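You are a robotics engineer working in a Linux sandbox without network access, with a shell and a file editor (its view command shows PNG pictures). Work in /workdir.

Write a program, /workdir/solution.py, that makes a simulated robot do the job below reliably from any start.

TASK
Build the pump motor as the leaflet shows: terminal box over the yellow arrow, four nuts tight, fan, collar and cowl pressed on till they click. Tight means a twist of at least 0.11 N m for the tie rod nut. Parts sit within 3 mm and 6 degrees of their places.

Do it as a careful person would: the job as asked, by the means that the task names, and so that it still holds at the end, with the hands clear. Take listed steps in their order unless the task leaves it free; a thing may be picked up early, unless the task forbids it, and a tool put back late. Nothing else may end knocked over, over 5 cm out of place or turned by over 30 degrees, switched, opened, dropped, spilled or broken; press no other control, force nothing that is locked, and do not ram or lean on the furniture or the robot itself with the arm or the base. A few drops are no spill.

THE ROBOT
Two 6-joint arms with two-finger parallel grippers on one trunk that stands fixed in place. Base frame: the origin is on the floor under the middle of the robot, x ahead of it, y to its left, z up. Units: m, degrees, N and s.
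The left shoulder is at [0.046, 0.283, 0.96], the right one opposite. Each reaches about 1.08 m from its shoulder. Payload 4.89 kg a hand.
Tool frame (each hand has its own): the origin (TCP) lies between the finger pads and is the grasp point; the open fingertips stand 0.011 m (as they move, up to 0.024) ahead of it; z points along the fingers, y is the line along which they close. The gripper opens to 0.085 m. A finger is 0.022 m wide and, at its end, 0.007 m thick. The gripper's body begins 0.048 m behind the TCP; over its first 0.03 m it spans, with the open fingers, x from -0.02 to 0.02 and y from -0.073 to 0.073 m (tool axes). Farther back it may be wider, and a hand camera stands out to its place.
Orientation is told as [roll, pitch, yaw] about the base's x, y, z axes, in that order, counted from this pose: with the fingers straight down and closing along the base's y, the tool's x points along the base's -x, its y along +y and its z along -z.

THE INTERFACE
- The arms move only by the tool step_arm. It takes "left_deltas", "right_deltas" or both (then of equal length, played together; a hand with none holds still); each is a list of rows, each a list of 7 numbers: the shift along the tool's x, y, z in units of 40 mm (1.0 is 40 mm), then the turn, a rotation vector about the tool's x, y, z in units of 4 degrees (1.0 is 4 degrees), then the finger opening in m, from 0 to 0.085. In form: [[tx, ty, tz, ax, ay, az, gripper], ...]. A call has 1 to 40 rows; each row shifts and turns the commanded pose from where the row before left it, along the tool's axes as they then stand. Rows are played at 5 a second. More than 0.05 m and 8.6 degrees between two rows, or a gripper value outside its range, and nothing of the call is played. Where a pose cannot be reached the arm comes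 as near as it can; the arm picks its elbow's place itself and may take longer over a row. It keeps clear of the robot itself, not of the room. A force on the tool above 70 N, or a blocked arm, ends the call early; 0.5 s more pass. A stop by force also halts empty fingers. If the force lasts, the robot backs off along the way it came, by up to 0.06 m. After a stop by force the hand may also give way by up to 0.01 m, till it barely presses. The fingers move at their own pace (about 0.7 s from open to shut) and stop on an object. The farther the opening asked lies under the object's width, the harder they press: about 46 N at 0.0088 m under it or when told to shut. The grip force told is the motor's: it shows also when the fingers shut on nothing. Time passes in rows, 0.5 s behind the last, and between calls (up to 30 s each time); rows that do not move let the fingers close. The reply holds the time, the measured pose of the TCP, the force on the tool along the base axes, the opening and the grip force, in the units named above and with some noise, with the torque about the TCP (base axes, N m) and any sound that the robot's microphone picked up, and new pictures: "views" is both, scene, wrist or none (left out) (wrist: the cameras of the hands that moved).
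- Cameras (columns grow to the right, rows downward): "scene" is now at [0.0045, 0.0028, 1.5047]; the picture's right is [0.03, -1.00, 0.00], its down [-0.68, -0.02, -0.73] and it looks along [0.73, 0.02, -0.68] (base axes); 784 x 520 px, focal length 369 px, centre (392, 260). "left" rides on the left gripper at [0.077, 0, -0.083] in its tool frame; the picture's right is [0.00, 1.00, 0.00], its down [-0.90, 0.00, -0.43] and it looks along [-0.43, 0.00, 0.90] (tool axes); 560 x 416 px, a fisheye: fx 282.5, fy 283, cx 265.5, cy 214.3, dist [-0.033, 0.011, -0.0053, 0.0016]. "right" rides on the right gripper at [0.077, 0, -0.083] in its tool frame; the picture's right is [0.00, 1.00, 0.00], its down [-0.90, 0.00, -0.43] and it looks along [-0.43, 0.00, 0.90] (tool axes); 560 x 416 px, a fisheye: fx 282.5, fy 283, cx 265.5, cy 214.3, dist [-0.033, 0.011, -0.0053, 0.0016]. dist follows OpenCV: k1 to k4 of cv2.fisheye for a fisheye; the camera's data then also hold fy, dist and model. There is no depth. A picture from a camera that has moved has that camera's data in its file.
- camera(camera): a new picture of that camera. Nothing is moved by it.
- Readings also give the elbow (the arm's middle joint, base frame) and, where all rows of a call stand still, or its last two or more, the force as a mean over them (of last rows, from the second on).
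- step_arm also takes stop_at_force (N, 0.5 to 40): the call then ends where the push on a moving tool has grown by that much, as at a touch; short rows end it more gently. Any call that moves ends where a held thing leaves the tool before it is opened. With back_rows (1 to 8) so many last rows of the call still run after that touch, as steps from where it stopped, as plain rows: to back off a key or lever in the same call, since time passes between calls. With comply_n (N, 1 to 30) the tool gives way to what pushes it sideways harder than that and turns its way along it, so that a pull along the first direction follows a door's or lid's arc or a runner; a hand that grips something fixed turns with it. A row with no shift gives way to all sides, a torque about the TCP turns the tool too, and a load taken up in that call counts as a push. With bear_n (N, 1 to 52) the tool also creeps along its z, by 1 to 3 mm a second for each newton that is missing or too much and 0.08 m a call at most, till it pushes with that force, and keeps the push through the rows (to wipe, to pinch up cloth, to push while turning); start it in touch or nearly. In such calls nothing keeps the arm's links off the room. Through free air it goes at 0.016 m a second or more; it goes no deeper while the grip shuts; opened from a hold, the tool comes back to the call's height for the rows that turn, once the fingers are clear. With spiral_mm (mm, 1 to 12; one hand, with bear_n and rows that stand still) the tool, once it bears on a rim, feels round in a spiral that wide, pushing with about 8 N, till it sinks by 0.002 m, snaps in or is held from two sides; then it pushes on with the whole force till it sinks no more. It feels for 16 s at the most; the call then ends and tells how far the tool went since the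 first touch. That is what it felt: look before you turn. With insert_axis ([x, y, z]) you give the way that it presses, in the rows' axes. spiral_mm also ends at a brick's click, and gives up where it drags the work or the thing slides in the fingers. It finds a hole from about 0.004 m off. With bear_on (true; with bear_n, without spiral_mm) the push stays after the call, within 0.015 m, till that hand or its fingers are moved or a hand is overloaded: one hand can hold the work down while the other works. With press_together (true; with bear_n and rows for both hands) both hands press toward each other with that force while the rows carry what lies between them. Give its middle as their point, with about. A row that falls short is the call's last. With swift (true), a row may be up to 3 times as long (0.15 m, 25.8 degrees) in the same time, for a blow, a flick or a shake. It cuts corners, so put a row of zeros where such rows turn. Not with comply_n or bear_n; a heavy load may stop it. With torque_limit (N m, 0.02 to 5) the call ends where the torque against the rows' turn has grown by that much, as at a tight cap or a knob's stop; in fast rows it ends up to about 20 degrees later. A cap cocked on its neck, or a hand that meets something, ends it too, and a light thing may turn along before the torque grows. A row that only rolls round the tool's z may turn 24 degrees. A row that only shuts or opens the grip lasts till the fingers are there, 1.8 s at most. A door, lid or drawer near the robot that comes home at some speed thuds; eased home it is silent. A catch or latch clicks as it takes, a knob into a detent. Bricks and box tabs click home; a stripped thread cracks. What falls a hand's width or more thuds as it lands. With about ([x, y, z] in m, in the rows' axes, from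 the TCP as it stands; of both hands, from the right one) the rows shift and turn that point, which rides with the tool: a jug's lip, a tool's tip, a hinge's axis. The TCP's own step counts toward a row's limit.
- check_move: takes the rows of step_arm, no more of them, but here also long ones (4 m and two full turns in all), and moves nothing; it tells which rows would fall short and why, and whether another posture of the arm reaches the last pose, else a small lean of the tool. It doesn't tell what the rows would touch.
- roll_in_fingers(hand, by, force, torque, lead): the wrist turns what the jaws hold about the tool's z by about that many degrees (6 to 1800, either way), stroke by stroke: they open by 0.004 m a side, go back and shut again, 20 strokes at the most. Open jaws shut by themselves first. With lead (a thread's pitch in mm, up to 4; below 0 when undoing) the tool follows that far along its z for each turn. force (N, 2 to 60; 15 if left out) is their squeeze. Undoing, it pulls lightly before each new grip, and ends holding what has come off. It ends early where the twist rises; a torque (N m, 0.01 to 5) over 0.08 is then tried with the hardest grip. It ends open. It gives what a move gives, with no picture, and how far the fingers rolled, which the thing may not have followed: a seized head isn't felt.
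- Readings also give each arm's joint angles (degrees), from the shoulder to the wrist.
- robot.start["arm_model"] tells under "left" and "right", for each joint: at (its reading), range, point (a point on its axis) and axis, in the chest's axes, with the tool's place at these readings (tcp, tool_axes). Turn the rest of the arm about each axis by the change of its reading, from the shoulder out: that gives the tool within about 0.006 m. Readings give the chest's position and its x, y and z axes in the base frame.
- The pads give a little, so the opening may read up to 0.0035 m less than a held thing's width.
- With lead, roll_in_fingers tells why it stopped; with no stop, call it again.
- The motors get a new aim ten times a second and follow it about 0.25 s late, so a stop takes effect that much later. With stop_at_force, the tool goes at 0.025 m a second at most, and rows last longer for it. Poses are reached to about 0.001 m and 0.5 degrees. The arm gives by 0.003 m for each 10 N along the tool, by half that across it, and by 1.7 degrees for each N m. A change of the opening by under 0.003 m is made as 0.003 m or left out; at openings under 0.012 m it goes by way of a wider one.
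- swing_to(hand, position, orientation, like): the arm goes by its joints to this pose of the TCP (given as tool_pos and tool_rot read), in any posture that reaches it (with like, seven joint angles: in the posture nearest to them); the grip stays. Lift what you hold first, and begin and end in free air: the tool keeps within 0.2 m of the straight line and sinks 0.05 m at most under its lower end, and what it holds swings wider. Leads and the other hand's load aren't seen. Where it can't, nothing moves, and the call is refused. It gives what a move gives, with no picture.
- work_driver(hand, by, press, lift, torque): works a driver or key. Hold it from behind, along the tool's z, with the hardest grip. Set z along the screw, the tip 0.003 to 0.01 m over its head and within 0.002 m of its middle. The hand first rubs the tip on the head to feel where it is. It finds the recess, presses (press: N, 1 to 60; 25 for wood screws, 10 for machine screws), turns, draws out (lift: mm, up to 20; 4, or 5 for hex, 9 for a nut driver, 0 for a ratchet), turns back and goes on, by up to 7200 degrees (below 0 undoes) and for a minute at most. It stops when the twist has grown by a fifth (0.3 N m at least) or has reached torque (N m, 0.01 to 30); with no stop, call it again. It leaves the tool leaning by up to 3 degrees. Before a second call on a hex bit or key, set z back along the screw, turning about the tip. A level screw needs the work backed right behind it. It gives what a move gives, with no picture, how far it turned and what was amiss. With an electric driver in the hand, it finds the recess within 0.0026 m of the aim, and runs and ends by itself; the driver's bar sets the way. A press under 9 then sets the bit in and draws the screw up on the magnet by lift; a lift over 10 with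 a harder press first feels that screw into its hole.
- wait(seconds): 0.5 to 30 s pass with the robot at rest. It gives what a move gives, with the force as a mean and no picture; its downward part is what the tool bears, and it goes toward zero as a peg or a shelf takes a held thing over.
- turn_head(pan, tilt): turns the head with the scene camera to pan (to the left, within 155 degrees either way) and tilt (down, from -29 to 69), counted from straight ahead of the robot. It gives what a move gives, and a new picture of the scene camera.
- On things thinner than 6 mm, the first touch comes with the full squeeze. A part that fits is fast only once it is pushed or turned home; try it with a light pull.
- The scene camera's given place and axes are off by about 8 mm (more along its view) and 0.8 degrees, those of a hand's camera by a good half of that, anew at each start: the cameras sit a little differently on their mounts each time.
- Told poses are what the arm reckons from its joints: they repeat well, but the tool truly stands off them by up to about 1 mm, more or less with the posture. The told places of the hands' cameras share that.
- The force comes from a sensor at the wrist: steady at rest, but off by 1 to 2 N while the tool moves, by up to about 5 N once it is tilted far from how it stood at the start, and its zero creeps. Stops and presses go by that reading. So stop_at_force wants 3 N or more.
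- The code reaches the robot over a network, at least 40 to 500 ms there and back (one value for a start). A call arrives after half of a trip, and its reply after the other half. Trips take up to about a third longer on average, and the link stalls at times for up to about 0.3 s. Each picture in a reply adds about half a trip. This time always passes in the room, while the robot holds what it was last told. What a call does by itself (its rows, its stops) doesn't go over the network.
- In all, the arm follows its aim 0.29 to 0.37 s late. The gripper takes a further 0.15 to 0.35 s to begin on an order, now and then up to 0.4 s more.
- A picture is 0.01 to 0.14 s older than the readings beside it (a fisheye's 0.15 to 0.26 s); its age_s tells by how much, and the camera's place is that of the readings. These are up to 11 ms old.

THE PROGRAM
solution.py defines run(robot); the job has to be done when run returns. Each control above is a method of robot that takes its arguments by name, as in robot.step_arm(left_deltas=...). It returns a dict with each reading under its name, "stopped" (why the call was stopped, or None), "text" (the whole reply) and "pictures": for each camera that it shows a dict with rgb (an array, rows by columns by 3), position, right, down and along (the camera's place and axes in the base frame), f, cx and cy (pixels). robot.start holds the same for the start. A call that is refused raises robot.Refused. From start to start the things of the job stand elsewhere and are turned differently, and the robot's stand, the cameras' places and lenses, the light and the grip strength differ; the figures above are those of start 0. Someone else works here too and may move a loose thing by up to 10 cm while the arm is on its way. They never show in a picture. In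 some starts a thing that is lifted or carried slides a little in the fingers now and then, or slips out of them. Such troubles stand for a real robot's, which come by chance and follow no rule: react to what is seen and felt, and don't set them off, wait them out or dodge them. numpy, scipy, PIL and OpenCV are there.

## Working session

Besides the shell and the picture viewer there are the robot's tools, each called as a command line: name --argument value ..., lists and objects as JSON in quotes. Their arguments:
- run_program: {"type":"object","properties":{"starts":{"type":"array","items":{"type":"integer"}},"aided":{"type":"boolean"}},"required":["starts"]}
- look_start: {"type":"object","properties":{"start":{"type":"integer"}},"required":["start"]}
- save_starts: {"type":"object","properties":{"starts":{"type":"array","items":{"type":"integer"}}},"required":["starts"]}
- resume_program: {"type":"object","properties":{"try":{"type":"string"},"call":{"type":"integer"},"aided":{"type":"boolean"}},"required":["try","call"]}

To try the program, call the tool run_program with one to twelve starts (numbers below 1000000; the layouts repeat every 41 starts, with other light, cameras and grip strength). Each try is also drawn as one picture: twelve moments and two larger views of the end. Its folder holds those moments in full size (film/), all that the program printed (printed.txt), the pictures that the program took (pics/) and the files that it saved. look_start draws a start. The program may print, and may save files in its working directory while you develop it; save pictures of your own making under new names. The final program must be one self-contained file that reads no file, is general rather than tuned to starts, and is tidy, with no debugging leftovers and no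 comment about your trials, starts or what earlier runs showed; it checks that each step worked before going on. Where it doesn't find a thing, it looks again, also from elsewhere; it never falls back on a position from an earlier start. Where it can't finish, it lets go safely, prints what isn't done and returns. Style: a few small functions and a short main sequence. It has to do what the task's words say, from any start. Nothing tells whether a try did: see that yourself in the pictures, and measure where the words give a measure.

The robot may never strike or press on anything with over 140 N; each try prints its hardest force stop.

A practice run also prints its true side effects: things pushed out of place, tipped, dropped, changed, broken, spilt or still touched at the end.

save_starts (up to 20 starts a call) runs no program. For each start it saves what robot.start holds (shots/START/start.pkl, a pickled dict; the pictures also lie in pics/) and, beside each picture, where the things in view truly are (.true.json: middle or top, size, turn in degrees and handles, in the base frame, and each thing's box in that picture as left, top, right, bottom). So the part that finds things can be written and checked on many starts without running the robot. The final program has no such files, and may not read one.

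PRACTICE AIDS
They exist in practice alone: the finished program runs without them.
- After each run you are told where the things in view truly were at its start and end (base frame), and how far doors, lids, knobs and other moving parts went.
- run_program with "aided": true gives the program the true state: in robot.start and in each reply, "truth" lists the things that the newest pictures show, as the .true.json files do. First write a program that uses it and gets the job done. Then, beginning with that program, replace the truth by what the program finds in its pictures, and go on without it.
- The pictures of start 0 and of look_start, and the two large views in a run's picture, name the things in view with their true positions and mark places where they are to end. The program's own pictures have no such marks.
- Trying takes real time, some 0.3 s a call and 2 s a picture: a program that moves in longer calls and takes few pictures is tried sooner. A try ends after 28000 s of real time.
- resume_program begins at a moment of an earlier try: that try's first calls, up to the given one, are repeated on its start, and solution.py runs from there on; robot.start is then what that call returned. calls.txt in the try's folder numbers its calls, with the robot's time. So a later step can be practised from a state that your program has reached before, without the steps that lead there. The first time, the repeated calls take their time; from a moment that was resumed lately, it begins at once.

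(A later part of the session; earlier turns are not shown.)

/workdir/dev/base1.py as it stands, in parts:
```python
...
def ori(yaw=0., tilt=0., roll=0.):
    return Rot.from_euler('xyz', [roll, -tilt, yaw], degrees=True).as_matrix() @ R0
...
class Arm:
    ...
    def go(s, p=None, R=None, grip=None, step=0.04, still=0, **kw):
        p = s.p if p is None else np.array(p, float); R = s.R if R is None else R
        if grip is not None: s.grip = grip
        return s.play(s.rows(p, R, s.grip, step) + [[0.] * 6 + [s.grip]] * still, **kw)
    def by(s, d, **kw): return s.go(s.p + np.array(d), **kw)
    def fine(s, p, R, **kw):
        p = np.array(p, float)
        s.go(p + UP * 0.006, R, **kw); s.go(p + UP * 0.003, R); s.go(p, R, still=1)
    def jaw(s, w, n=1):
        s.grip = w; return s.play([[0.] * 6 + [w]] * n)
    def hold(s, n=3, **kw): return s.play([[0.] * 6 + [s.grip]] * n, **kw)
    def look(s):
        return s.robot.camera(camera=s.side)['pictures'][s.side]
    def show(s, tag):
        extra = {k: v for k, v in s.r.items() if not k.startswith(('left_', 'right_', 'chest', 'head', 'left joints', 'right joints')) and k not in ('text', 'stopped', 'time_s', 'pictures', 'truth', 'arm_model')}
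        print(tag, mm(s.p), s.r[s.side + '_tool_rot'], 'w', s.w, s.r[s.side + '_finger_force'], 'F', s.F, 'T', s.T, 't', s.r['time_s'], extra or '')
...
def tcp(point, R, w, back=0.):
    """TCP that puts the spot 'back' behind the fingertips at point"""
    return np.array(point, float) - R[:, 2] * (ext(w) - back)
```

run_program --starts '[0]' --aided true

```text
start 0: the program ran to its end; ended at 87 s after 64 calls; force stops 0; side effects: none; picture: runs/008_start0/film.png
truly, at the start (base frame, m): wave washer middle [0.73, 0.37, 0.755], turned -90.0 degrees; orange-sealed bearing middle [0.672, 0.224, 0.745], turned -96.0 degrees; orange-sealed bearing middle [0.671, 0.288, 0.745], turned -119.0 degrees; motor rotor middle [0.87, 0.24, 0.825], turned -90.0 degrees; upright stator housing middle [0.864, -0.203, 0.778], turned -109.0 degrees; rear end shield middle [0.828, 0.364, 0.749], turned -100.0 degrees; cooling fan middle [0.889, -0.355, 0.751], turned -91.0 degrees; fan collar middle [0.672, -0.32, 0.744], turned -84.0 degrees; fan cowl middle [1.017, -0.279, 0.765], turned -93.0 degrees; nut driver middle [0.664, -0.013, 0.755], turned -94.0 degrees
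truly, at the end (base frame, m): orange-sealed bearing middle [0.672, 0.224, 0.745], turned -96.0 degrees; orange-sealed bearing middle [0.85, 0.04, 0.789], turned -119.0 degrees; motor rotor middle [0.87, 0.24, 0.825], turned -90.0 degrees; upright stator housing middle [0.864, -0.203, 0.778], turned -109.0 degrees; rear end shield middle [0.828, 0.364, 0.749], turned -100.0 degrees; tie rod nut middle [0.719, -0.113, 0.745], turned -115.0 degrees; tie rod nut middle [0.722, -0.154, 0.745], turned -70.0 degrees; tie rod nut middle [0.725, -0.206, 0.745], turned -28.0 degrees; tie rod nut middle [0.701, -0.243, 0.745], turned -85.0 degrees; cooling fan middle [0.889, -0.355, 0.751], turned -91.0 degrees; fan collar middle [0.672, -0.32, 0.744], turned -84.0 degrees; fan cowl middle [1.017, -0.279, 0.765], turned -93.0 degrees; nut driver middle [0.664, -0.013, 0.755], turned -94.0 degrees; leaflet middle [1.192, -0.244, 0.873], turned -86.0 degrees
3, 0.745], 'size': [0.012, 0.01, 0.009], 'yaw': -115.0, 'tilt': 0, 'foot_top_z': [0.74, 0.749]}, {'name': 'tie rod nut', 'centre': [0.722, -0.154, 0.745], 'size': [0.012, 0.01, 0.009], 'yaw': -70.0, 'tilt': 0, 'foot_top_z': [0.74, 0.749]}, {'name': 'tie rod nut', 'centre': [0.725, -0.206, 0.745], 'size': [0.012, 0.01, 0.009], 'yaw': -28.0, 'tilt': 0, 'foot_top_z': [0.74, 0.749]}, {'name': 'cooling fan', 'centre': [0.889, -0.355, 0.751], 'size': [0.078, 0.078, 0.022], 'yaw': -91.0, 'tilt': 0, 'foot_top_z': [0.74, 0.762]}, {'name': 'fan collar', 'centre': [0.672, -0.32, 0.744], 'size': [0.022, 0.022, 0.008], 'yaw': -84.0, 'tilt': 0, 'foot_top_z': [0.74, 0.748]}, {'name': 'fan cowl', 'centre': [1.017, -0.279, 0.765], 'size': [0.092, 0.092, 0.05], 'yaw': -93.0, 'tilt': 0, 'foot_top_z': [0.74, 0.79]}, {'name': 'nut driver', 'centre':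 [0.664, -0.013, 0.755], 'size': [0.229, 0.034, 0.03], 'yaw': -94.0, 'tilt': 0, 'foot_top_z': [0.74, 0.77], 'handles': [[0.668, 0.054, 0.755]]}]
at bearing [670.8 287.9 769.1] [0.1, -0.1, -0.1] w 0.0501 0.0 F [0.2 0.  0.2] T [-0.01  0.03  0.  ] t 45.6 
gripped [670.8 287.8 769.2] [0.1, -0.1, -0.1] w 0.0347 45.4 F [0.2  0.11 0.66] T [-0.06 -0.04  0.  ] t 48.8 
lifted [670.8 288.  948.9] [0.1, -0.1, -0.1] w 0.0347 45.2 F [-0.3  0.4 -0.9] T [-0.06 -0.06 -0.01] t 53.2 
over seat [850.5  39.6 822.7] [-0.3, -0.4, 0.4] w 0.0347 45.4 F [-0.5  0.2  0. ] T [-0.05 -0.08  0.01] t 61.0 
  STOP stopped in row 6 (left hand): the force on the tool changed by as much as was asked; the commanded pose now lies on the row's line, as far along as th
down [849.9  39.6 818.9] [-0.3, -0.3, 0.4] w 0.0347 45.5 F [-0.8  0.8 -0.1] T [-0.05 -0.03  0.  ] t 63.9 {'stopped in row 6 (left hand)': "the force on the tool changed by as much as was asked; the commanded pose now lies on the row's line, as far along as the tool got"}
released [850.1  39.4 819.2] [-0.3, -0.4, 0.4] w 0.0423 0.0 F [-0.26  0.24  0.06] T [-0.05 -0.04  0.01] t 67.9 
  STOP stopped in row 4 (left hand): the force on the tool changed by as much as was asked; the commanded pose now lies on the row's line, as far along as th
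touch [850.4  40.2 822.2] [-0.1, 0.0, -0.1] w 0.0073 0.1 F [ 0.1  0.2 -0.1] T [-0.03  0.02 -0.01] t 77.9 {'stopped in row 4 (left hand)': "the force on the tool changed by as much as was asked; the commanded pose now lies on the row's line, as far along as the tool got"}
press [851.2  39.9 819.1] [-0.1, -0.3, -0.1] w 0.0073 0.0 F [-2.76  2.03 22.96] T [0.07 0.22 0.  ] t 80.9
```

```bash
cd /workdir; head -9 runs/008_start0/printed.txt | cut -c1-200; cat > dev/crops.py <<'EOF'
import sys,glob,cv2,numpy as np
# crops.py run first last [cols] [x0 y0 x1 y1 scale]
run=glob.glob('/workdir/runs/%s*'%sys.argv[1])[0]
fs=sorted(f for f in glob.glob(run+'/pics/*.png') if not f.split('/')[-1].startswith('000'))[int(sys.argv[2]):int(sys.argv[3])]
cols=int(sys.argv[4]) if len(sys.argv)>4 else 4
x0,y0,x1,y1,sc=[float(a) for a in sys.argv[5:10]] if len(sys.argv)>5 else (150,120,390,380,1.5)
ims=[]
for f in fs:
    im=cv2.imread(f)[int(y0):int(y1),int(x0):int(x1)][::-1,::-1]; im=cv2.resize(im,None,fx=sc,fy=sc,interpolation=cv2.INTER_CUBIC)
    cv2.putText(im,f.split('/')[-1][:-4],(3,14),0,0.5,(0,255,255),1); ims.append(im)
h=max(i.shape[0] for i in ims); w=max(i.shape[1] for i in ims)
M=np.zeros(((len(ims)+cols-1)//cols*h,cols*w,3),np.uint8)
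for k,im in enumerate(ims): M[(k//cols)*h:(k//cols)*h+im.shape[0],(k%cols)*w:(k%cols)*w+im.shape[1]]=im
cv2.imwrite('/tmp/m.png',M); print(len(fs))
EOF
python3 dev/crops.py 008 0 20 5 160 110 380 360 1.4
```

```text
[{'name': 'wave washer', 'centre': [0.73, 0.37, 0.755], 'size': [0.034, 0.034, 0.002], 'yaw': -90.0, 'tilt': 0, 'foot_top_z': [0.754, 0.756]}, {'name': 'orange-sealed bearing', 'centre': [0.672, 0.224
at washer [729.5 370.5 775.1] [0.0, -0.1, 0.5] w 0.0445 0.1 F [0.1 0.  0.4] T [-0.01  0.01  0.  ] t 12.0 
gripped [729.5 370.5 775.1] [0.0, -0.1, 0.4] w 0.0339 17.1 F [ 0.   -0.12  0.31] T [-0.02 -0.01  0.  ] t 15.8 
lifted [729.8 370.4 954.6] [0.0, 0.0, 0.4] w 0.0339 16.5 F [-0.3  0.  -0.2] T [-0.01 -0.05 -0.01] t 19.8 
over seat [850.4  40.1 815.7] [-0.2, 0.2, 0.0] w 0.0339 16.6 F [0.1 0.4 0.3] T [-0.07  0.01 -0.01] t 27.9 
released [850.3  40.  815.8] [-0.2, 0.2, 0.0] w 0.04 0.0 F [0.06 0.35 0.28] T [-0.08  0.04  0.  ] t 31.9 
[{'name': 'wave washer', 'centre': [0.851, 0.04, 0.783], 'size': [0.034, 0.034, 0.002], 'yaw': -90.0, 'tilt': 0, 'foot_top_z': [0.782, 0.784]}, {'name': 'orange-sealed bearing', 'centre': [0.672, 0.22
at bearing [670.8 287.9 769.1] [0.1, -0.1, -0.1] w 0.0501 0.0 F [0.2 0.  0.2] T [-0.01  0.03  0.  ] t 45.6 
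gripped [670.8 287.8 769.2] [0.1, -0.1, -0.1] w 0.0347 45.4 F [0.2  0.11 0.66] T [-0.06 -0.04  0.  ] t 48.8 
18
```

View /tmp/m.png

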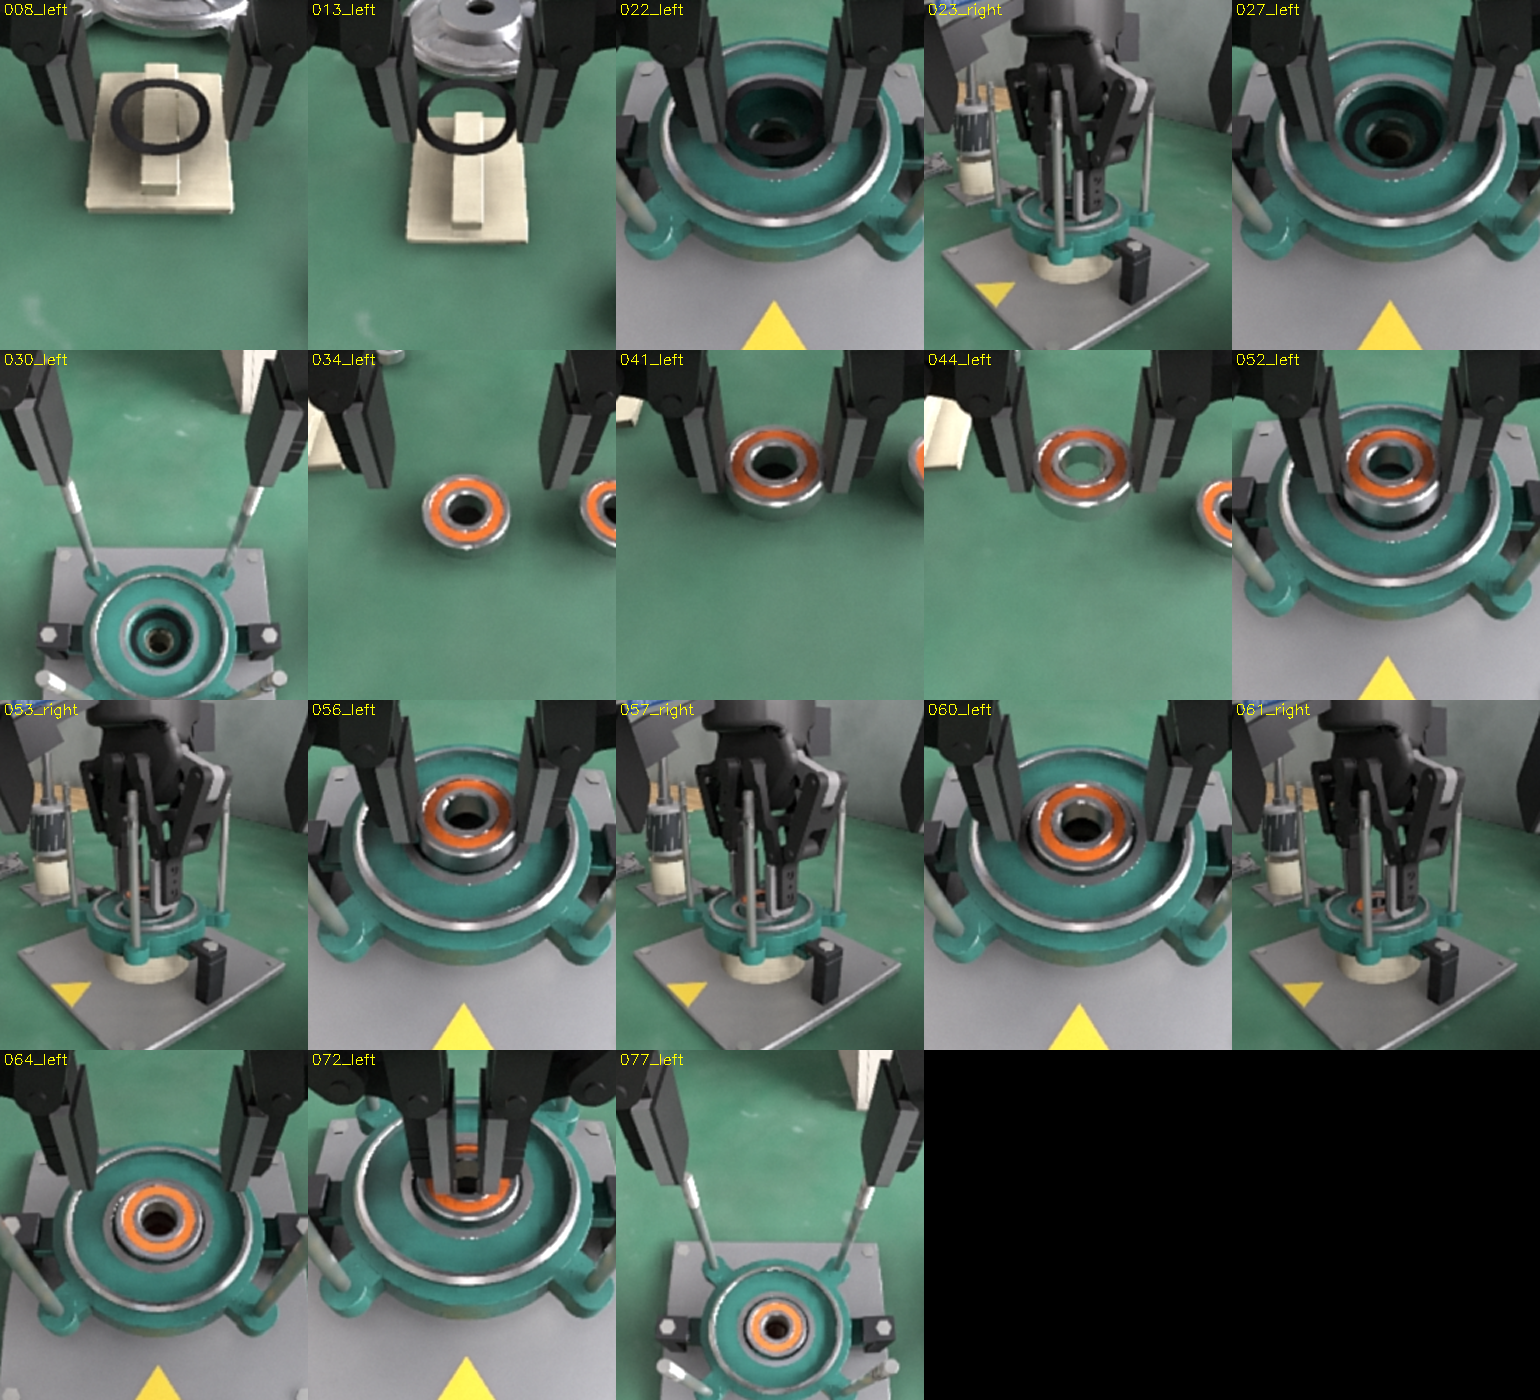

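```bash
cd /workdir; tail -3 runs/008_start0/calls.txt; cat dev/base1.py > solution.py; cat >> solution.py <<'EOF'
def run(robot):
    L, A = Arm(robot, 'left'), Arm(robot, 'right')
    J = np.array([0.850, 0.040]); V = ori()
    Q = [0.870, 0.240]
    L.go([0.85, 0.04, 0.95], V, grip=0.04); L.go([*Q, 0.95], V)
    L.fine(tcp([*Q, 0.877], V, 0.012), V); L.look(); L.show('at rotor')
    L.jaw(0.0); L.hold(); L.show('gripped')
    L.by([0, 0, 0.058], step=0.01, still=3); L.show('lifted'); L.look(); A.look()
    L.go([J[0], J[1], L.p[2]], V, step=0.02); L.hold(); L.show('over'); L.look(); A.look()
    L.fine([*J, 0.953], V); L.show('over'); A.look()
    L.by([0, 0, -0.05], step=0.003, stop_at_force=12); L.hold(); L.show('down'); A.look()
    L.hold(10, bear_n=25); L.show('press'); A.look()
    L.jaw(0.04); L.hold(); L.show('released'); L.look()
    L.by([0, 0, 0.04], step=0.01); L.go([0.70, 0.12, 0.98], V); L.go([0.78, 0.16, 0.90], ori(-50, 40), grip=0.085, still=2); L.look()
    print([t for t in L.r.get('truth', [])])
    # stator
    S = np.array([0.8742, -0.2066, 0.0]); yaw = -19
    u = np.array([np.cos(np.radians(yaw)), np.sin(np.radians(yaw)), 0])
    G = ori(yaw, 25)
    A.go([0.72, -0.15, 0.95], G); 
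    p = tcp(S - u * 0.058 + UP * 0.762, G, 0.05)
    A.go(p - G[:, 2] * 0.08, G, grip=0.07); A.fine(p, G); A.hold(); A.show('at stator'); A.look()
    A.jaw(0.02); A.hold(); A.show('gripped'); A.look()
    for i in range(4): A.by([0, 0, 0.005], step=0.003, still=3); A.show('lift')
    A.look(); robot.wait(seconds=10); A.hold(); A.show('later'); A.look()
    print([t for t in robot.camera(camera='scene')['truth'] if 'stator' in t['name'] or 'rotor' in t['name']])
EOF
```

```text
62 85.4 s step_arm
63 86.5 s step_arm
64 86.9 s camera
```

resume_program --try "008_start0" --call 63 --aided true

```text
start 0: the program ran to its end; ended at 170 s after 50 calls; force stops 0; side effects: mo stator is still touched; picture: runs/009_start0/film.png
truly, at the start (base frame, m): wave washer middle [0.73, 0.37, 0.755], turned -90.0 degrees; orange-sealed bearing middle [0.672, 0.224, 0.745], turned -96.0 degrees; orange-sealed bearing middle [0.671, 0.288, 0.745], turned -119.0 degrees; motor rotor middle [0.87, 0.24, 0.825], turned -90.0 degrees; upright stator housing middle [0.864, -0.203, 0.778], turned -109.0 degrees; rear end shield middle [0.828, 0.364, 0.749], turned -100.0 degrees; cooling fan middle [0.889, -0.355, 0.751], turned -91.0 degrees; fan collar middle [0.672, -0.32, 0.744], turned -84.0 degrees; fan cowl middle [1.017, -0.279, 0.765], turned -93.0 degrees; nut driver middle [0.664, -0.013, 0.755], turned -94.0 degrees
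truly, at the end (base frame, m): orange-sealed bearing middle [0.672, 0.224, 0.745], turned -96.0 degrees; orange-sealed bearing middle [0.85, 0.04, 0.789], turned -119.0 degrees; motor rotor middle [0.85, 0.039, 0.838], turned -90.0 degrees; upright stator housing middle [0.864, -0.204, 0.795], turned -109.0 degrees; rear end shield middle [0.828, 0.364, 0.749], turned -100.0 degrees; tie rod nut middle [0.719, -0.113, 0.745], turned -115.0 degrees; tie rod nut middle [0.722, -0.154, 0.745], turned -70.0 degrees; tie rod nut middle [0.725, -0.206, 0.745], turned -28.0 degrees; tie rod nut middle [0.701, -0.243, 0.745], turned -85.0 degrees; cooling fan middle [0.889, -0.355, 0.751], turned -91.0 degrees; fan collar middle [0.672, -0.32, 0.744], turned -84.0 degrees; fan cowl middle [1.017, -0.279, 0.765], turned -93.0 degrees; nut driver middle [0.664, -0.013, 0.755], turned -94.0 degrees; leaflet middle [1.192, -0.244, 0.873], turned -86.0 degrees
'yaw': -109.0, 'tilt': 0, 'foot_top_z': [0.74, 0.816]}, {'name': 'rear end shield', 'centre': [0.828, 0.364, 0.749], 'size': [0.094, 0.094, 0.019], 'yaw': -100.0, 'tilt': 0, 'foot_top_z': [0.74, 0.759]}, {'name': 'tie rod nut', 'centre': [0.719, -0.113, 0.745], 'size': [0.012, 0.01, 0.009], 'yaw': -115.0, 'tilt': 0, 'foot_top_z': [0.74, 0.749]}, {'name': 'tie rod nut', 'centre': [0.722, -0.154, 0.745], 'size': [0.012, 0.01, 0.009], 'yaw': -70.0, 'tilt': 0, 'foot_top_z': [0.74, 0.749]}, {'name': 'tie rod nut', 'centre': [0.725, -0.206, 0.745], 'size': [0.012, 0.01, 0.009], 'yaw': -28.0, 'tilt': 0, 'foot_top_z': [0.74, 0.749]}, {'name': 'tie rod nut', 'centre': [0.701, -0.243, 0.745], 'size': [0.012, 0.01, 0.009], 'yaw': -85.0, 'tilt': 0, 'foot_top_z': [0.74, 0.749]}, {'name': 'cooling fan', 'centre': [0.889, -0.355, 0.751],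 'size': [0.078, 0.078, 0.022], 'yaw': -91.0, 'tilt': 0, 'foot_top_z': [0.74, 0.762]}, {'name': 'fan collar', 'centre': [0.672, -0.32, 0.744], 'size': [0.022, 0.022, 0.008], 'yaw': -84.0, 'tilt': 0, 'foot_top_z': [0.74, 0.748]}, {'name': 'fan cowl', 'centre': [1.017, -0.279, 0.765], 'size': [0.092, 0.092, 0.05], 'yaw': -93.0, 'tilt': 0, 'foot_top_z': [0.74, 0.79]}, {'name': 'nut driver', 'centre': [0.664, -0.013, 0.755], 'size': [0.229, 0.034, 0.03], 'yaw': -94.0, 'tilt': 0, 'foot_top_z': [0.74, 0.77], 'handles': [[0.668, 0.054, 0.755]]}]
at stator [ 811.2 -184.6  780.5] [0.0, -25.1, -19.2] w 0.0703 0.1 F [-0.97  0.18  0.34] T [ 0.01 -0.11  0.  ] t 144.6 
gripped [ 810.8 -184.   780.4] [0.1, -24.9, -19.1] w 0.0501 45.6 F [-1.71  1.21  1.51] T [-0.58  0.24 -0.14] t 148.4 
lift [ 811.1 -184.6  782.8] [0.0, -24.3, -19.0] w 0.0501 45.3 F [-0.86  1.88 -8.38] T [0.19 0.23 0.19] t 150.8 
lift [ 810.9 -185.1  787.8] [0.0, -24.5, -19.2] w 0.0501 45.7 F [ 0.47  0.63 -9.22] T [ 0.07  0.31 -0.01] t 152.8 
lift [ 810.9 -184.7  791.5] [0.0, -23.8, -19.2] w 0.0501 46.1 F [-1.39e+00 -1.00e-02 -1.30e+01] T [0.28 0.48 0.03] t 154.8 
lift [ 810.1 -184.7  800.6] [-0.3, -24.8, -19.1] w 0.0501 45.6 F [ -1.57  -0.15 -12.69] T [0.21 0.46 0.01] t 156.8 
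later [ 810.4 -185.   800.3] [-0.2, -25.1, -19.2] w 0.0501 45.5 F [ -0.73  -0.6  -12.83] T [0.35 0.6  0.06] t 169.5 
[{'name': 'motor rotor', 'centre': [0.85, 0.039, 0.838], 'size': [0.051, 0.051, 0.16], 'yaw': -90.0, 'tilt': 0, 'foot_top_z': [0.758, 0.918]}, {'name': 'upright stator housing', 'centre': [0.864, -0.204, 0.795], 'size': [0.104, 0.128, 0.076], 'yaw': -109.0, 'tilt': 3, 'foot_top_z': [0.753, 0.836]}]
```

```bash
cd /workdir; head -12 runs/009_start0/printed.txt | cut -c1-200;  python3 dev/crops.py 009 0 20 5 130 60 410 400 1.1
```

```text
at rotor [870.2 240.3 900.8] [-0.2, 0.3, -0.1] w 0.04 0.1 F [-0.1  0.   0.3] T [-0.01 -0.02  0.01] t 94.7 
gripped [870.3 240.3 900.8] [-0.2, 0.3, -0.1] w 0.012 46.3 F [-0.15  0.42  0.52] T [-0.01 -0.07  0.  ] t 98.6 
lifted [869.8 240.5 958.6] [-0.2, 0.3, -0.1] w 0.012 45.5 F [-0.35  0.23 -7.05] T [-0.05  0.01 -0.01] t 101.3 
over [850.7  39.7 958.1] [-0.1, -0.1, 0.0] w 0.012 46.0 F [-0.17  0.62 -7.09] T [-0.11  0.    0.  ] t 107.0 
over [850.2  40.1 952.9] [-0.3, 0.0, 0.3] w 0.012 45.5 F [-0.2  0.3 -7.1] T [-0.05 -0.02  0.  ] t 111.5 
  STOP stopped in row 17 (left hand): the force on the tool changed by as much as was asked; the commanded pose now lies on the row's line, as far along as t
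down [850.4  39.7 914.1] [-0.2, 0.0, 0.3] w 0.012 45.7 F [ 0.06  0.2  -5.29] T [ 0.01 -0.04  0.01] t 117.8 
press [850.1  39.7 914. ] [-0.3, -0.4, 0.3] w 0.012 45.9 F [-1.41  0.09 14.6 ] T [0.07 0.12 0.01] t 121.3 
released [850.2  39.7 914. ] [-0.3, -0.3, 0.3] w 0.0403 0.0 F [-0.07  0.49  0.03] T [-0.07  0.   -0.01] t 126.3 
[{'name': 'wave washer', 'centre': [0.85, 0.04, 0.783], 'size': [0.034, 0.034, 0.002], 'yaw': -90.0, 'tilt': 0, 'foot_top_z': [0.782, 0.784]}, {'name': 'orange-sealed bearing', 'centre': [0.672, 0.224
at stator [ 811.2 -184.6  780.5] [0.0, -25.1, -19.2] w 0.0703 0.1 F [-0.97  0.18  0.34] T [ 0.01 -0.11  0.  ] t 144.6 
gripped [ 810.8 -184.   780.4] [0.1, -24.9, -19.1] w 0.0501 45.6 F [-1.71  1.21  1.51] T [-0.58  0.24 -0.14] t 148.4 
15
```

View /tmp/m.png

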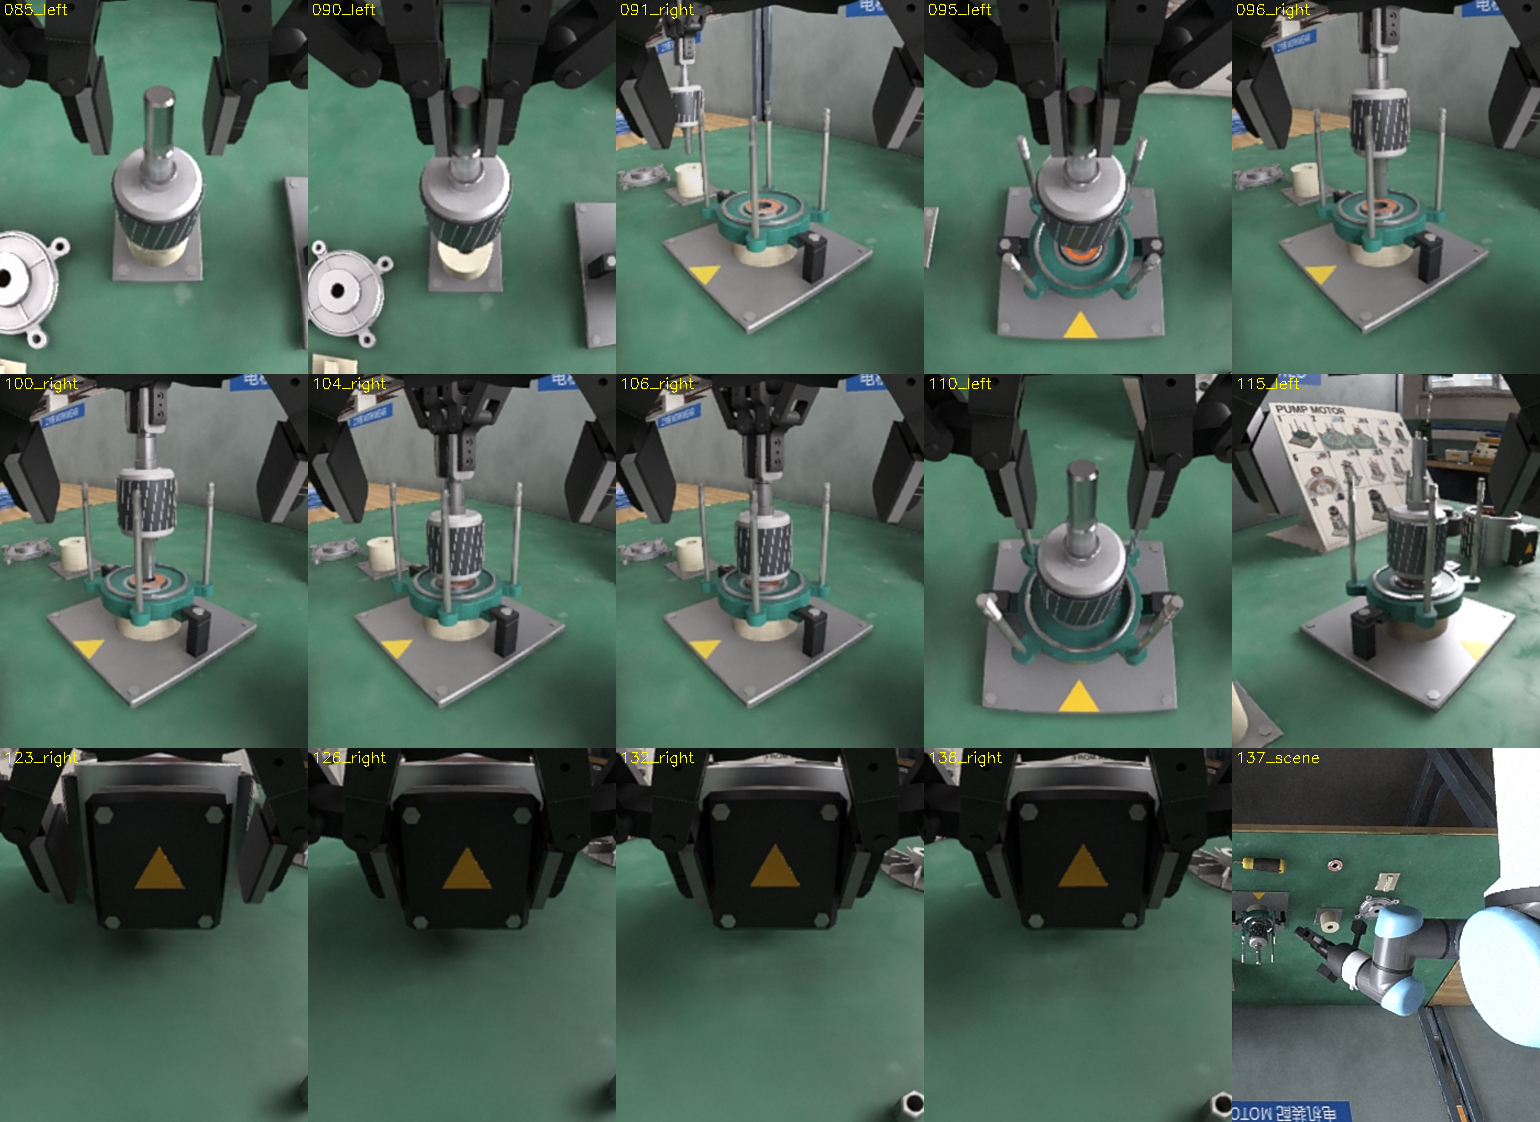

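```bash
cd /workdir; tail -4 runs/009_start0/calls.txt; cat dev/base1.py > solution.py; cat >> solution.py <<'EOF'
def run(robot):
    L, A = Arm(robot, 'left'), Arm(robot, 'right'); A.grip = 0.02; L.grip = 0.085
    J = np.array([0.850, 0.040, 0]); V = ori()
    def tr():
        t = [t for t in robot.camera(camera='left')['truth'] if 'stator' in t['name']]; print('   ', t); return t[0]
    L.go([0.80, 0.20, 0.97], ori(-50, 40))
    A.by([0, 0, 0.19], step=0.01)
    G = ori(0, 28)
    A.go([0.783, 0.04, 0.975], G, step=0.015, still=3); A.show('above'); A.look()
    t = tr()
    # box-centre is 0.012 toward the box from the axis
    d = np.array([J[0] - 0.012 - t['centre'][0], J[1] - t['centre'][1], 0]); print(d)
    p = A.p + d
    A.fine([p[0], p[1], 0.92], G); A.show('fine'); tr()
    for i in range(9):
        r = A.go([p[0], p[1], A.p[2] - 0.012], G, step=0.003, stop_at_force=8); A.hold(); A.show('down')
        if r['stopped']: break
    tr(); A.look()
EOF
```

```text
110 167.9 s wait
111 169.5 s step_arm
112 169.8 s camera
113 170.2 s camera
```

resume_program --try "009_start0" --call 111 --aided true

```text
start 0: the program ran to its end; ended at 191 s after 13 calls; force stops 0; side effects: mo stator is still touched; picture: runs/010_start0/film.png
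truly, at the start (base frame, m): wave washer middle [0.73, 0.37, 0.755], turned -90.0 degrees; orange-sealed bearing middle [0.672, 0.224, 0.745], turned -96.0 degrees; orange-sealed bearing middle [0.671, 0.288, 0.745], turned -119.0 degrees; motor rotor middle [0.87, 0.24, 0.825], turned -90.0 degrees; upright stator housing middle [0.864, -0.203, 0.778], turned -109.0 degrees; rear end shield middle [0.828, 0.364, 0.749], turned -100.0 degrees; cooling fan middle [0.889, -0.355, 0.751], turned -91.0 degrees; fan collar middle [0.672, -0.32, 0.744], turned -84.0 degrees; fan cowl middle [1.017, -0.279, 0.765], turned -93.0 degrees; nut driver middle [0.664, -0.013, 0.755], turned -94.0 degrees
truly, at the end (base frame, m): orange-sealed bearing middle [0.672, 0.224, 0.745], turned -96.0 degrees; orange-sealed bearing middle [0.849, 0.04, 0.789], turned -119.0 degrees; motor rotor middle [0.846, 0.039, 0.838], turned -89.0 degrees; upright stator housing middle [0.841, 0.039, 0.894], turned -90.0 degrees; rear end shield middle [0.828, 0.364, 0.749], turned -100.0 degrees; tie rod nut middle [0.719, -0.113, 0.745], turned -115.0 degrees; tie rod nut middle [0.722, -0.154, 0.745], turned -70.0 degrees; tie rod nut middle [0.725, -0.206, 0.745], turned -28.0 degrees; tie rod nut middle [0.701, -0.243, 0.745], turned -85.0 degrees; cooling fan middle [0.889, -0.355, 0.751], turned -91.0 degrees; fan collar middle [0.672, -0.32, 0.744], turned -84.0 degrees; fan cowl middle [1.017, -0.279, 0.765], turned -93.0 degrees; nut driver middle [0.664, -0.013, 0.755], turned -94.0 degrees
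above [783.6  39.5 976. ] [0.2, -27.8, -0.1] w 0.0501 46.0 F [ -1.63  -0.7  -12.32] T [0.11 0.62 0.04] t 181.6 
    [{'name': 'upright stator housing', 'centre': [0.84, 0.039, 0.973], 'size': [0.104, 0.128, 0.076], 'yaw': -90.0, 'tilt': 1, 'foot_top_z': [0.934, 1.012]}]
[-0.002  0.001  0.   ]
fine [781.4  40.5 920.6] [0.0, -28.1, -0.1] w 0.0501 45.8 F [ 4.2  0.7 -2.2] T [-0.09 -0.57 -0.05] t 186.6 
    [{'name': 'upright stator housing', 'centre': [0.841, 0.04, 0.899], 'size': [0.104, 0.128, 0.076], 'yaw': -90.0, 'tilt': 20, 'foot_top_z': [0.842, 0.957]}]
  STOP stopped in row 4 (right hand): the force on the tool changed by as much as was asked; the commanded pose now lies on the row's line, as far along as t
down [781.6  40.  914.5] [-0.1, -28.2, 0.0] w 0.0501 46.2 F [  2.28   0.19 -10.78] T [0.02 0.15 0.04] t 190.2 
    [{'name': 'upright stator housing', 'centre': [0.841, 0.039, 0.894], 'size': [0.104, 0.128, 0.076], 'yaw': -90.0, 'tilt': 19, 'foot_top_z': [0.838, 0.951]}]
```

```bash
cd /workdir; python3 dev/crops.py 010 0 20 3 40 0 500 416 1.1
```

```text
5
```

View /tmp/m.png

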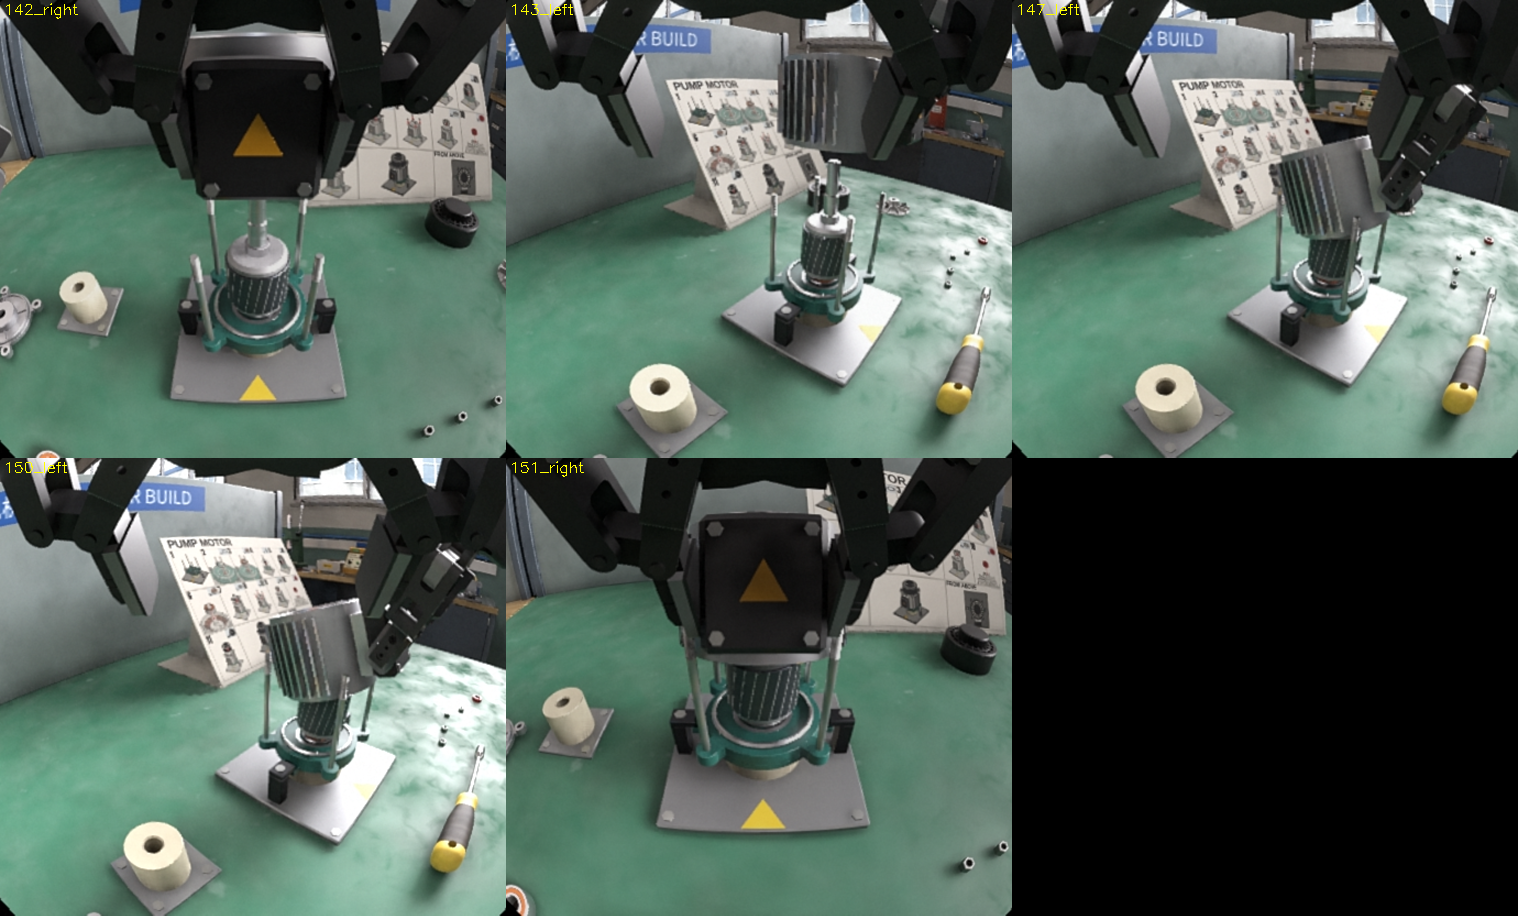

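```bash
cd /workdir; sed -n '86,100p' runs/009_start0/calls.txt | tr '\n' ';'; cat dev/base1.py > solution.py; cat >> solution.py <<'EOF'
def run(robot):
    L, A = Arm(robot, 'left'), Arm(robot, 'right')
    def tr():
        return [t for t in robot.camera(camera='right')['truth'] if 'stator' in t['name']][0]
    A.go([0.72, -0.15, 0.95], ori(-19, 20), grip=0.07)
    for tilt, r, z in [(0, 0.048, 0.785), (25, 0.058, 0.762), (0, 0.066, 0.765), (0, 0.051, 0.765), (15, 0.050, 0.756), (30, 0.048, 0.756), (42, 0.047, 0.757)]:
        t = tr(); yaw = t['yaw'] + 90
        u = np.array([np.cos(np.radians(yaw)), np.sin(np.radians(yaw)), 0])
        S = np.array([*t['centre'][:2], 0]) + u * 0.012
        G = ori(yaw, tilt)
        if z > 0.78: r = 0.041; z = 0.795; G = ori(yaw, 0); r = 0.049
        p = tcp(S - u * r + UP * z, G, 0.05)
        A.go(p + UP * 0.07, G, grip=0.07); A.go(p + UP * 0.003, G, step=0.01, stop_at_force=8); A.go(p, G)
        A.jaw(0.02); A.hold(); A.show('gripped %s' % ((tilt, r, z),)); w = A.w; 
        if z > 0.78: A.jaw(0.07); A.go(p + UP * 0.07, G); continue
        A.by([0, 0, 0.025], step=0.002, still=3); A.show('   lift'); print('    tilt', tr()['tilt'])
        for under in (0.007, 0.006, 0.005, 0.004, 0.003, 0.002, 0.001):
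            # the opening asked changes by 3 mm at least
            A.jaw(0.02); A.jaw(w - under, 6); t = tr()
            print('      ', under, A.r['right_finger_force'], A.F, 'tilt', t['tilt'])
            if t['tilt'] > 9: break
        A.jaw(0.02); A.go(p, G, step=0.002); A.jaw(0.07); A.go(p + UP * 0.07, G, step=0.015)
EOF
```

```text
86 121.3 s step_arm;87 121.5 s camera;88 124.8 s step_arm;89 126.3 s step_arm;90 126.7 s camera;91 128.8 s step_arm;92 131.0 s step_arm;93 134.0 s step_arm;94 134.3 s camera;95 137.2 s step_arm;96 138.9 s step_arm;97 140.4 s step_arm;98 141.6 s step_arm;99 143.0 s step_arm;100 144.6 s step_arm;
```

resume_program --try "009_start0" --call 92 --aided true

```text
start 0: the program ran to its end; ended at 380 s after 135 calls; force stops 0; side effects: none; picture: runs/011_start0/film.png
truly, at the start (base frame, m): wave washer middle [0.73, 0.37, 0.755], turned -90.0 degrees; orange-sealed bearing middle [0.672, 0.224, 0.745], turned -96.0 degrees; orange-sealed bearing middle [0.671, 0.288, 0.745], turned -119.0 degrees; motor rotor middle [0.87, 0.24, 0.825], turned -90.0 degrees; upright stator housing middle [0.864, -0.203, 0.778], turned -109.0 degrees; rear end shield middle [0.828, 0.364, 0.749], turned -100.0 degrees; cooling fan middle [0.889, -0.355, 0.751], turned -91.0 degrees; fan collar middle [0.672, -0.32, 0.744], turned -84.0 degrees; fan cowl middle [1.017, -0.279, 0.765], turned -93.0 degrees; nut driver middle [0.664, -0.013, 0.755], turned -94.0 degrees
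truly, at the end (base frame, m): orange-sealed bearing middle [0.672, 0.224, 0.745], turned -96.0 degrees; orange-sealed bearing middle [0.85, 0.04, 0.789], turned -119.0 degrees; motor rotor middle [0.85, 0.039, 0.838], turned -90.0 degrees; upright stator housing middle [0.846, -0.2, 0.778], turned -109.0 degrees; rear end shield middle [0.828, 0.364, 0.749], turned -100.0 degrees; tie rod nut middle [0.719, -0.113, 0.745], turned -115.0 degrees; tie rod nut middle [0.722, -0.154, 0.745], turned -70.0 degrees; tie rod nut middle [0.725, -0.206, 0.745], turned -28.0 degrees; tie rod nut middle [0.701, -0.243, 0.745], turned -85.0 degrees; cooling fan middle [0.889, -0.355, 0.751], turned -91.0 degrees; fan collar middle [0.672, -0.32, 0.744], turned -84.0 degrees; fan cowl middle [1.017, -0.279, 0.765], turned -93.0 degrees; nut driver middle [0.664, -0.013, 0.755], turned -94.0 degrees; leaflet middle [1.192, -0.244, 0.873], turned -86.0 degrees
) [ 828.9 -191.   815.6] [0.1, 0.1, -19.4] w 0.0501 45.8 F [-0.36 -1.43  0.94] T [ 0.21 -0.02 -0.02] t 144.3 
gripped (25, 0.058, 0.762) [ 811.7 -186.2  781.2] [-0.4, -24.8, -18.8] w 0.0501 46.2 F [-1.96  1.66  2.24] T [0.31 0.12 0.02] t 157.6 
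   lift [ 812.1 -186.7  804.1] [-0.3, -24.4, -19.0] w 0.0501 45.6 F [-0.03  0.13 -9.55] T [0.19 0.23 0.08] t 161.8 
    tilt 13
       0.007 27.7 [ 0.33 -1.28 -8.52] tilt 13
gripped (0, 0.066, 0.765) [ 809.7 -186.5  786.1] [-0.1, 0.2, -18.7] w 0.0501 46.3 F [-1.76 -2.09  1.44] T [ 0.47  0.07 -0.1 ] t 186.9 
   lift [ 809.4 -186.3  810.8] [-0.1, -0.1, -18.7] w 0.0501 46.0 F [  0.69  -0.96 -10.32] T [0.26 0.33 0.  ] t 191.2 
    tilt 13
       0.007 27.3 [ 0.44 -1.07 -8.41] tilt 13
gripped (0, 0.051, 0.765) [ 820.3 -189.9  787.1] [0.1, 0.0, -18.7] w 0.0501 45.6 F [-2.2  -2.24  5.09] T [ 0.05 -1.4   0.02] t 215.5 
   lift [ 821.3 -190.2  807.7] [0.1, 0.1, -18.7] w 0.0501 45.7 F [ 0.31 -0.92 -8.32] T [ 0.08 -0.06 -0.01] t 219.7 
    tilt 12
       0.007 27.7 [-2.15 -0.24 -4.16] tilt 11
gripped (15, 0.05, 0.756) [ 815.5 -188.   777.3] [0.5, -15.0, -18.9] w 0.056 43.1 F [-2.81  1.46  3.3 ] T [-0.17  0.09  0.13] t 244.8 
   lift [ 816.1 -188.7  796.6] [0.3, -14.0, -18.9] w 0.0512 45.3 F [ -0.59  -0.24 -12.61] T [0.24 0.47 0.  ] t 249.1 
    tilt 6
       0.007 17.0 [-3.27 -0.21 -4.11] tilt 6
       0.006 1.0 [-4.52  0.38 -2.99] tilt 0
       0.005 0.0 [-1.43  0.09 -0.14] tilt 0
       0.004 0.0 [-0.51 -0.55 -0.4 ] tilt 0
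       0.003 0.1 [-1.45 -0.24 -0.17] tilt 0
       0.002 0.0 [-1.1  -0.52  0.11] tilt 0
       0.001 0.1 [-1.28 -0.38  0.43] tilt 0
gripped (30, 0.048, 0.756) [ 809.8 -186.9  775. ] [0.1, -30.1, -19.1] w 0.0549 43.3 F [-5.2  -1.01  3.26] T [-0.13  0.12 -0.05] t 303.5 
   lift [ 810.9 -186.7  798.8] [0.0, -29.6, -19.0] w 0.0501 41.5 F [ -1.31  -0.52 -12.63] T [0.25 0.36 0.07] t 307.7 
    tilt 3
       0.007 18.2 [-0.37 -0.18 -7.18] tilt 11
gripped (42, 0.047, 0.757) [ 802.1 -183.9  772.8] [-0.4, -42.4, -18.7] w 0.0571 43.1 F [-2.31 -0.41  3.46] T [ 0.11 -0.07  0.03] t 333.1 
   lift [ 803.6 -184.4  795.1] [-0.3, -42.0, -18.7] w 0.0501 44.4 F [-0.87 -0.02 -7.78] T [ 0.06 -0.12  0.11] t 337.2 
    tilt 8
       0.007 12.6 [-3.15  0.03 -0.8 ] tilt 0
       0.006 0.0 [-2.14 -0.88  0.3 ] tilt 0
       0.005 0.0 [-2.23 -0.25  0.5 ] tilt 0
       0.004 0.1 [-2.1   0.18  0.39] tilt 0
       0.003 0.0 [-1.6  -0.07  0.41] tilt 0
       0.002 0.1 [-1.87 -0.79  0.23] tilt 0
       0.001 0.0 [-1.8  -0.57  0.35] tilt 0
```

```bash
cd /workdir; cat $(ls -d runs/*/ | tail -1)printed.txt | cut -c1-150
```

```text
gripped (0, 0.049, 0.795) [ 828.9 -191.   815.6] [0.1, 0.1, -19.4] w 0.0501 45.8 F [-0.36 -1.43  0.94] T [ 0.21 -0.02 -0.02] t 144.3 
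gripped (25, 0.058, 0.762) [ 811.7 -186.2  781.2] [-0.4, -24.8, -18.8] w 0.0501 46.2 F [-1.96  1.66  2.24] T [0.31 0.12 0.02] t 157.6 
   lift [ 812.1 -186.7  804.1] [-0.3, -24.4, -19.0] w 0.0501 45.6 F [-0.03  0.13 -9.55] T [0.19 0.23 0.08] t 161.8 
    tilt 13
       0.007 27.7 [ 0.33 -1.28 -8.52] tilt 13
gripped (0, 0.066, 0.765) [ 809.7 -186.5  786.1] [-0.1, 0.2, -18.7] w 0.0501 46.3 F [-1.76 -2.09  1.44] T [ 0.47  0.07 -0.1 ] t 186.9 
   lift [ 809.4 -186.3  810.8] [-0.1, -0.1, -18.7] w 0.0501 46.0 F [  0.69  -0.96 -10.32] T [0.26 0.33 0.  ] t 191.2 
    tilt 13
       0.007 27.3 [ 0.44 -1.07 -8.41] tilt 13
gripped (0, 0.051, 0.765) [ 820.3 -189.9  787.1] [0.1, 0.0, -18.7] w 0.0501 45.6 F [-2.2  -2.24  5.09] T [ 0.05 -1.4   0.02] t 215.5 
   lift [ 821.3 -190.2  807.7] [0.1, 0.1, -18.7] w 0.0501 45.7 F [ 0.31 -0.92 -8.32] T [ 0.08 -0.06 -0.01] t 219.7 
    tilt 12
       0.007 27.7 [-2.15 -0.24 -4.16] tilt 11
gripped (15, 0.05, 0.756) [ 815.5 -188.   777.3] [0.5, -15.0, -18.9] w 0.056 43.1 F [-2.81  1.46  3.3 ] T [-0.17  0.09  0.13] t 244.8 
   lift [ 816.1 -188.7  796.6] [0.3, -14.0, -18.9] w 0.0512 45.3 F [ -0.59  -0.24 -12.61] T [0.24 0.47 0.  ] t 249.1 
    tilt 6
       0.007 17.0 [-3.27 -0.21 -4.11] tilt 6
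       0.006 1.0 [-4.52  0.38 -2.99] tilt 0
       0.005 0.0 [-1.43  0.09 -0.14] tilt 0
       0.004 0.0 [-0.51 -0.55 -0.4 ] tilt 0
       0.003 0.1 [-1.45 -0.24 -0.17] tilt 0
       0.002 0.0 [-1.1  -0.52  0.11] tilt 0
       0.001 0.1 [-1.28 -0.38  0.43] tilt 0
gripped (30, 0.048, 0.756) [ 809.8 -186.9  775. ] [0.1, -30.1, -19.1] w 0.0549 43.3 F [-5.2  -1.01  3.26] T [-0.13  0.12 -0.05] t 303.5 
   lift [ 810.9 -186.7  798.8] [0.0, -29.6, -19.0] w 0.0501 41.5 F [ -1.31  -0.52 -12.63] T [0.25 0.36 0.07] t 307.7 
    tilt 3
       0.007 18.2 [-0.37 -0.18 -7.18] tilt 11
gripped (42, 0.047, 0.757) [ 802.1 -183.9  772.8] [-0.4, -42.4, -18.7] w 0.0571 43.1 F [-2.31 -0.41  3.46] T [ 0.11 -0.07  0.03] t 333.1 
   lift [ 803.6 -184.4  795.1] [-0.3, -42.0, -18.7] w 0.0501 44.4 F [-0.87 -0.02 -7.78] T [ 0.06 -0.12  0.11] t 337.2 
    tilt 8
       0.007 12.6 [-3.15  0.03 -0.8 ] tilt 0
       0.006 0.0 [-2.14 -0.88  0.3 ] tilt 0
       0.005 0.0 [-2.23 -0.25  0.5 ] tilt 0
       0.004 0.1 [-2.1   0.18  0.39] tilt 0
       0.003 0.0 [-1.6  -0.07  0.41] tilt 0
       0.002 0.1 [-1.87 -0.79  0.23] tilt 0
       0.001 0.0 [-1.8  -0.57  0.35] tilt 0
```

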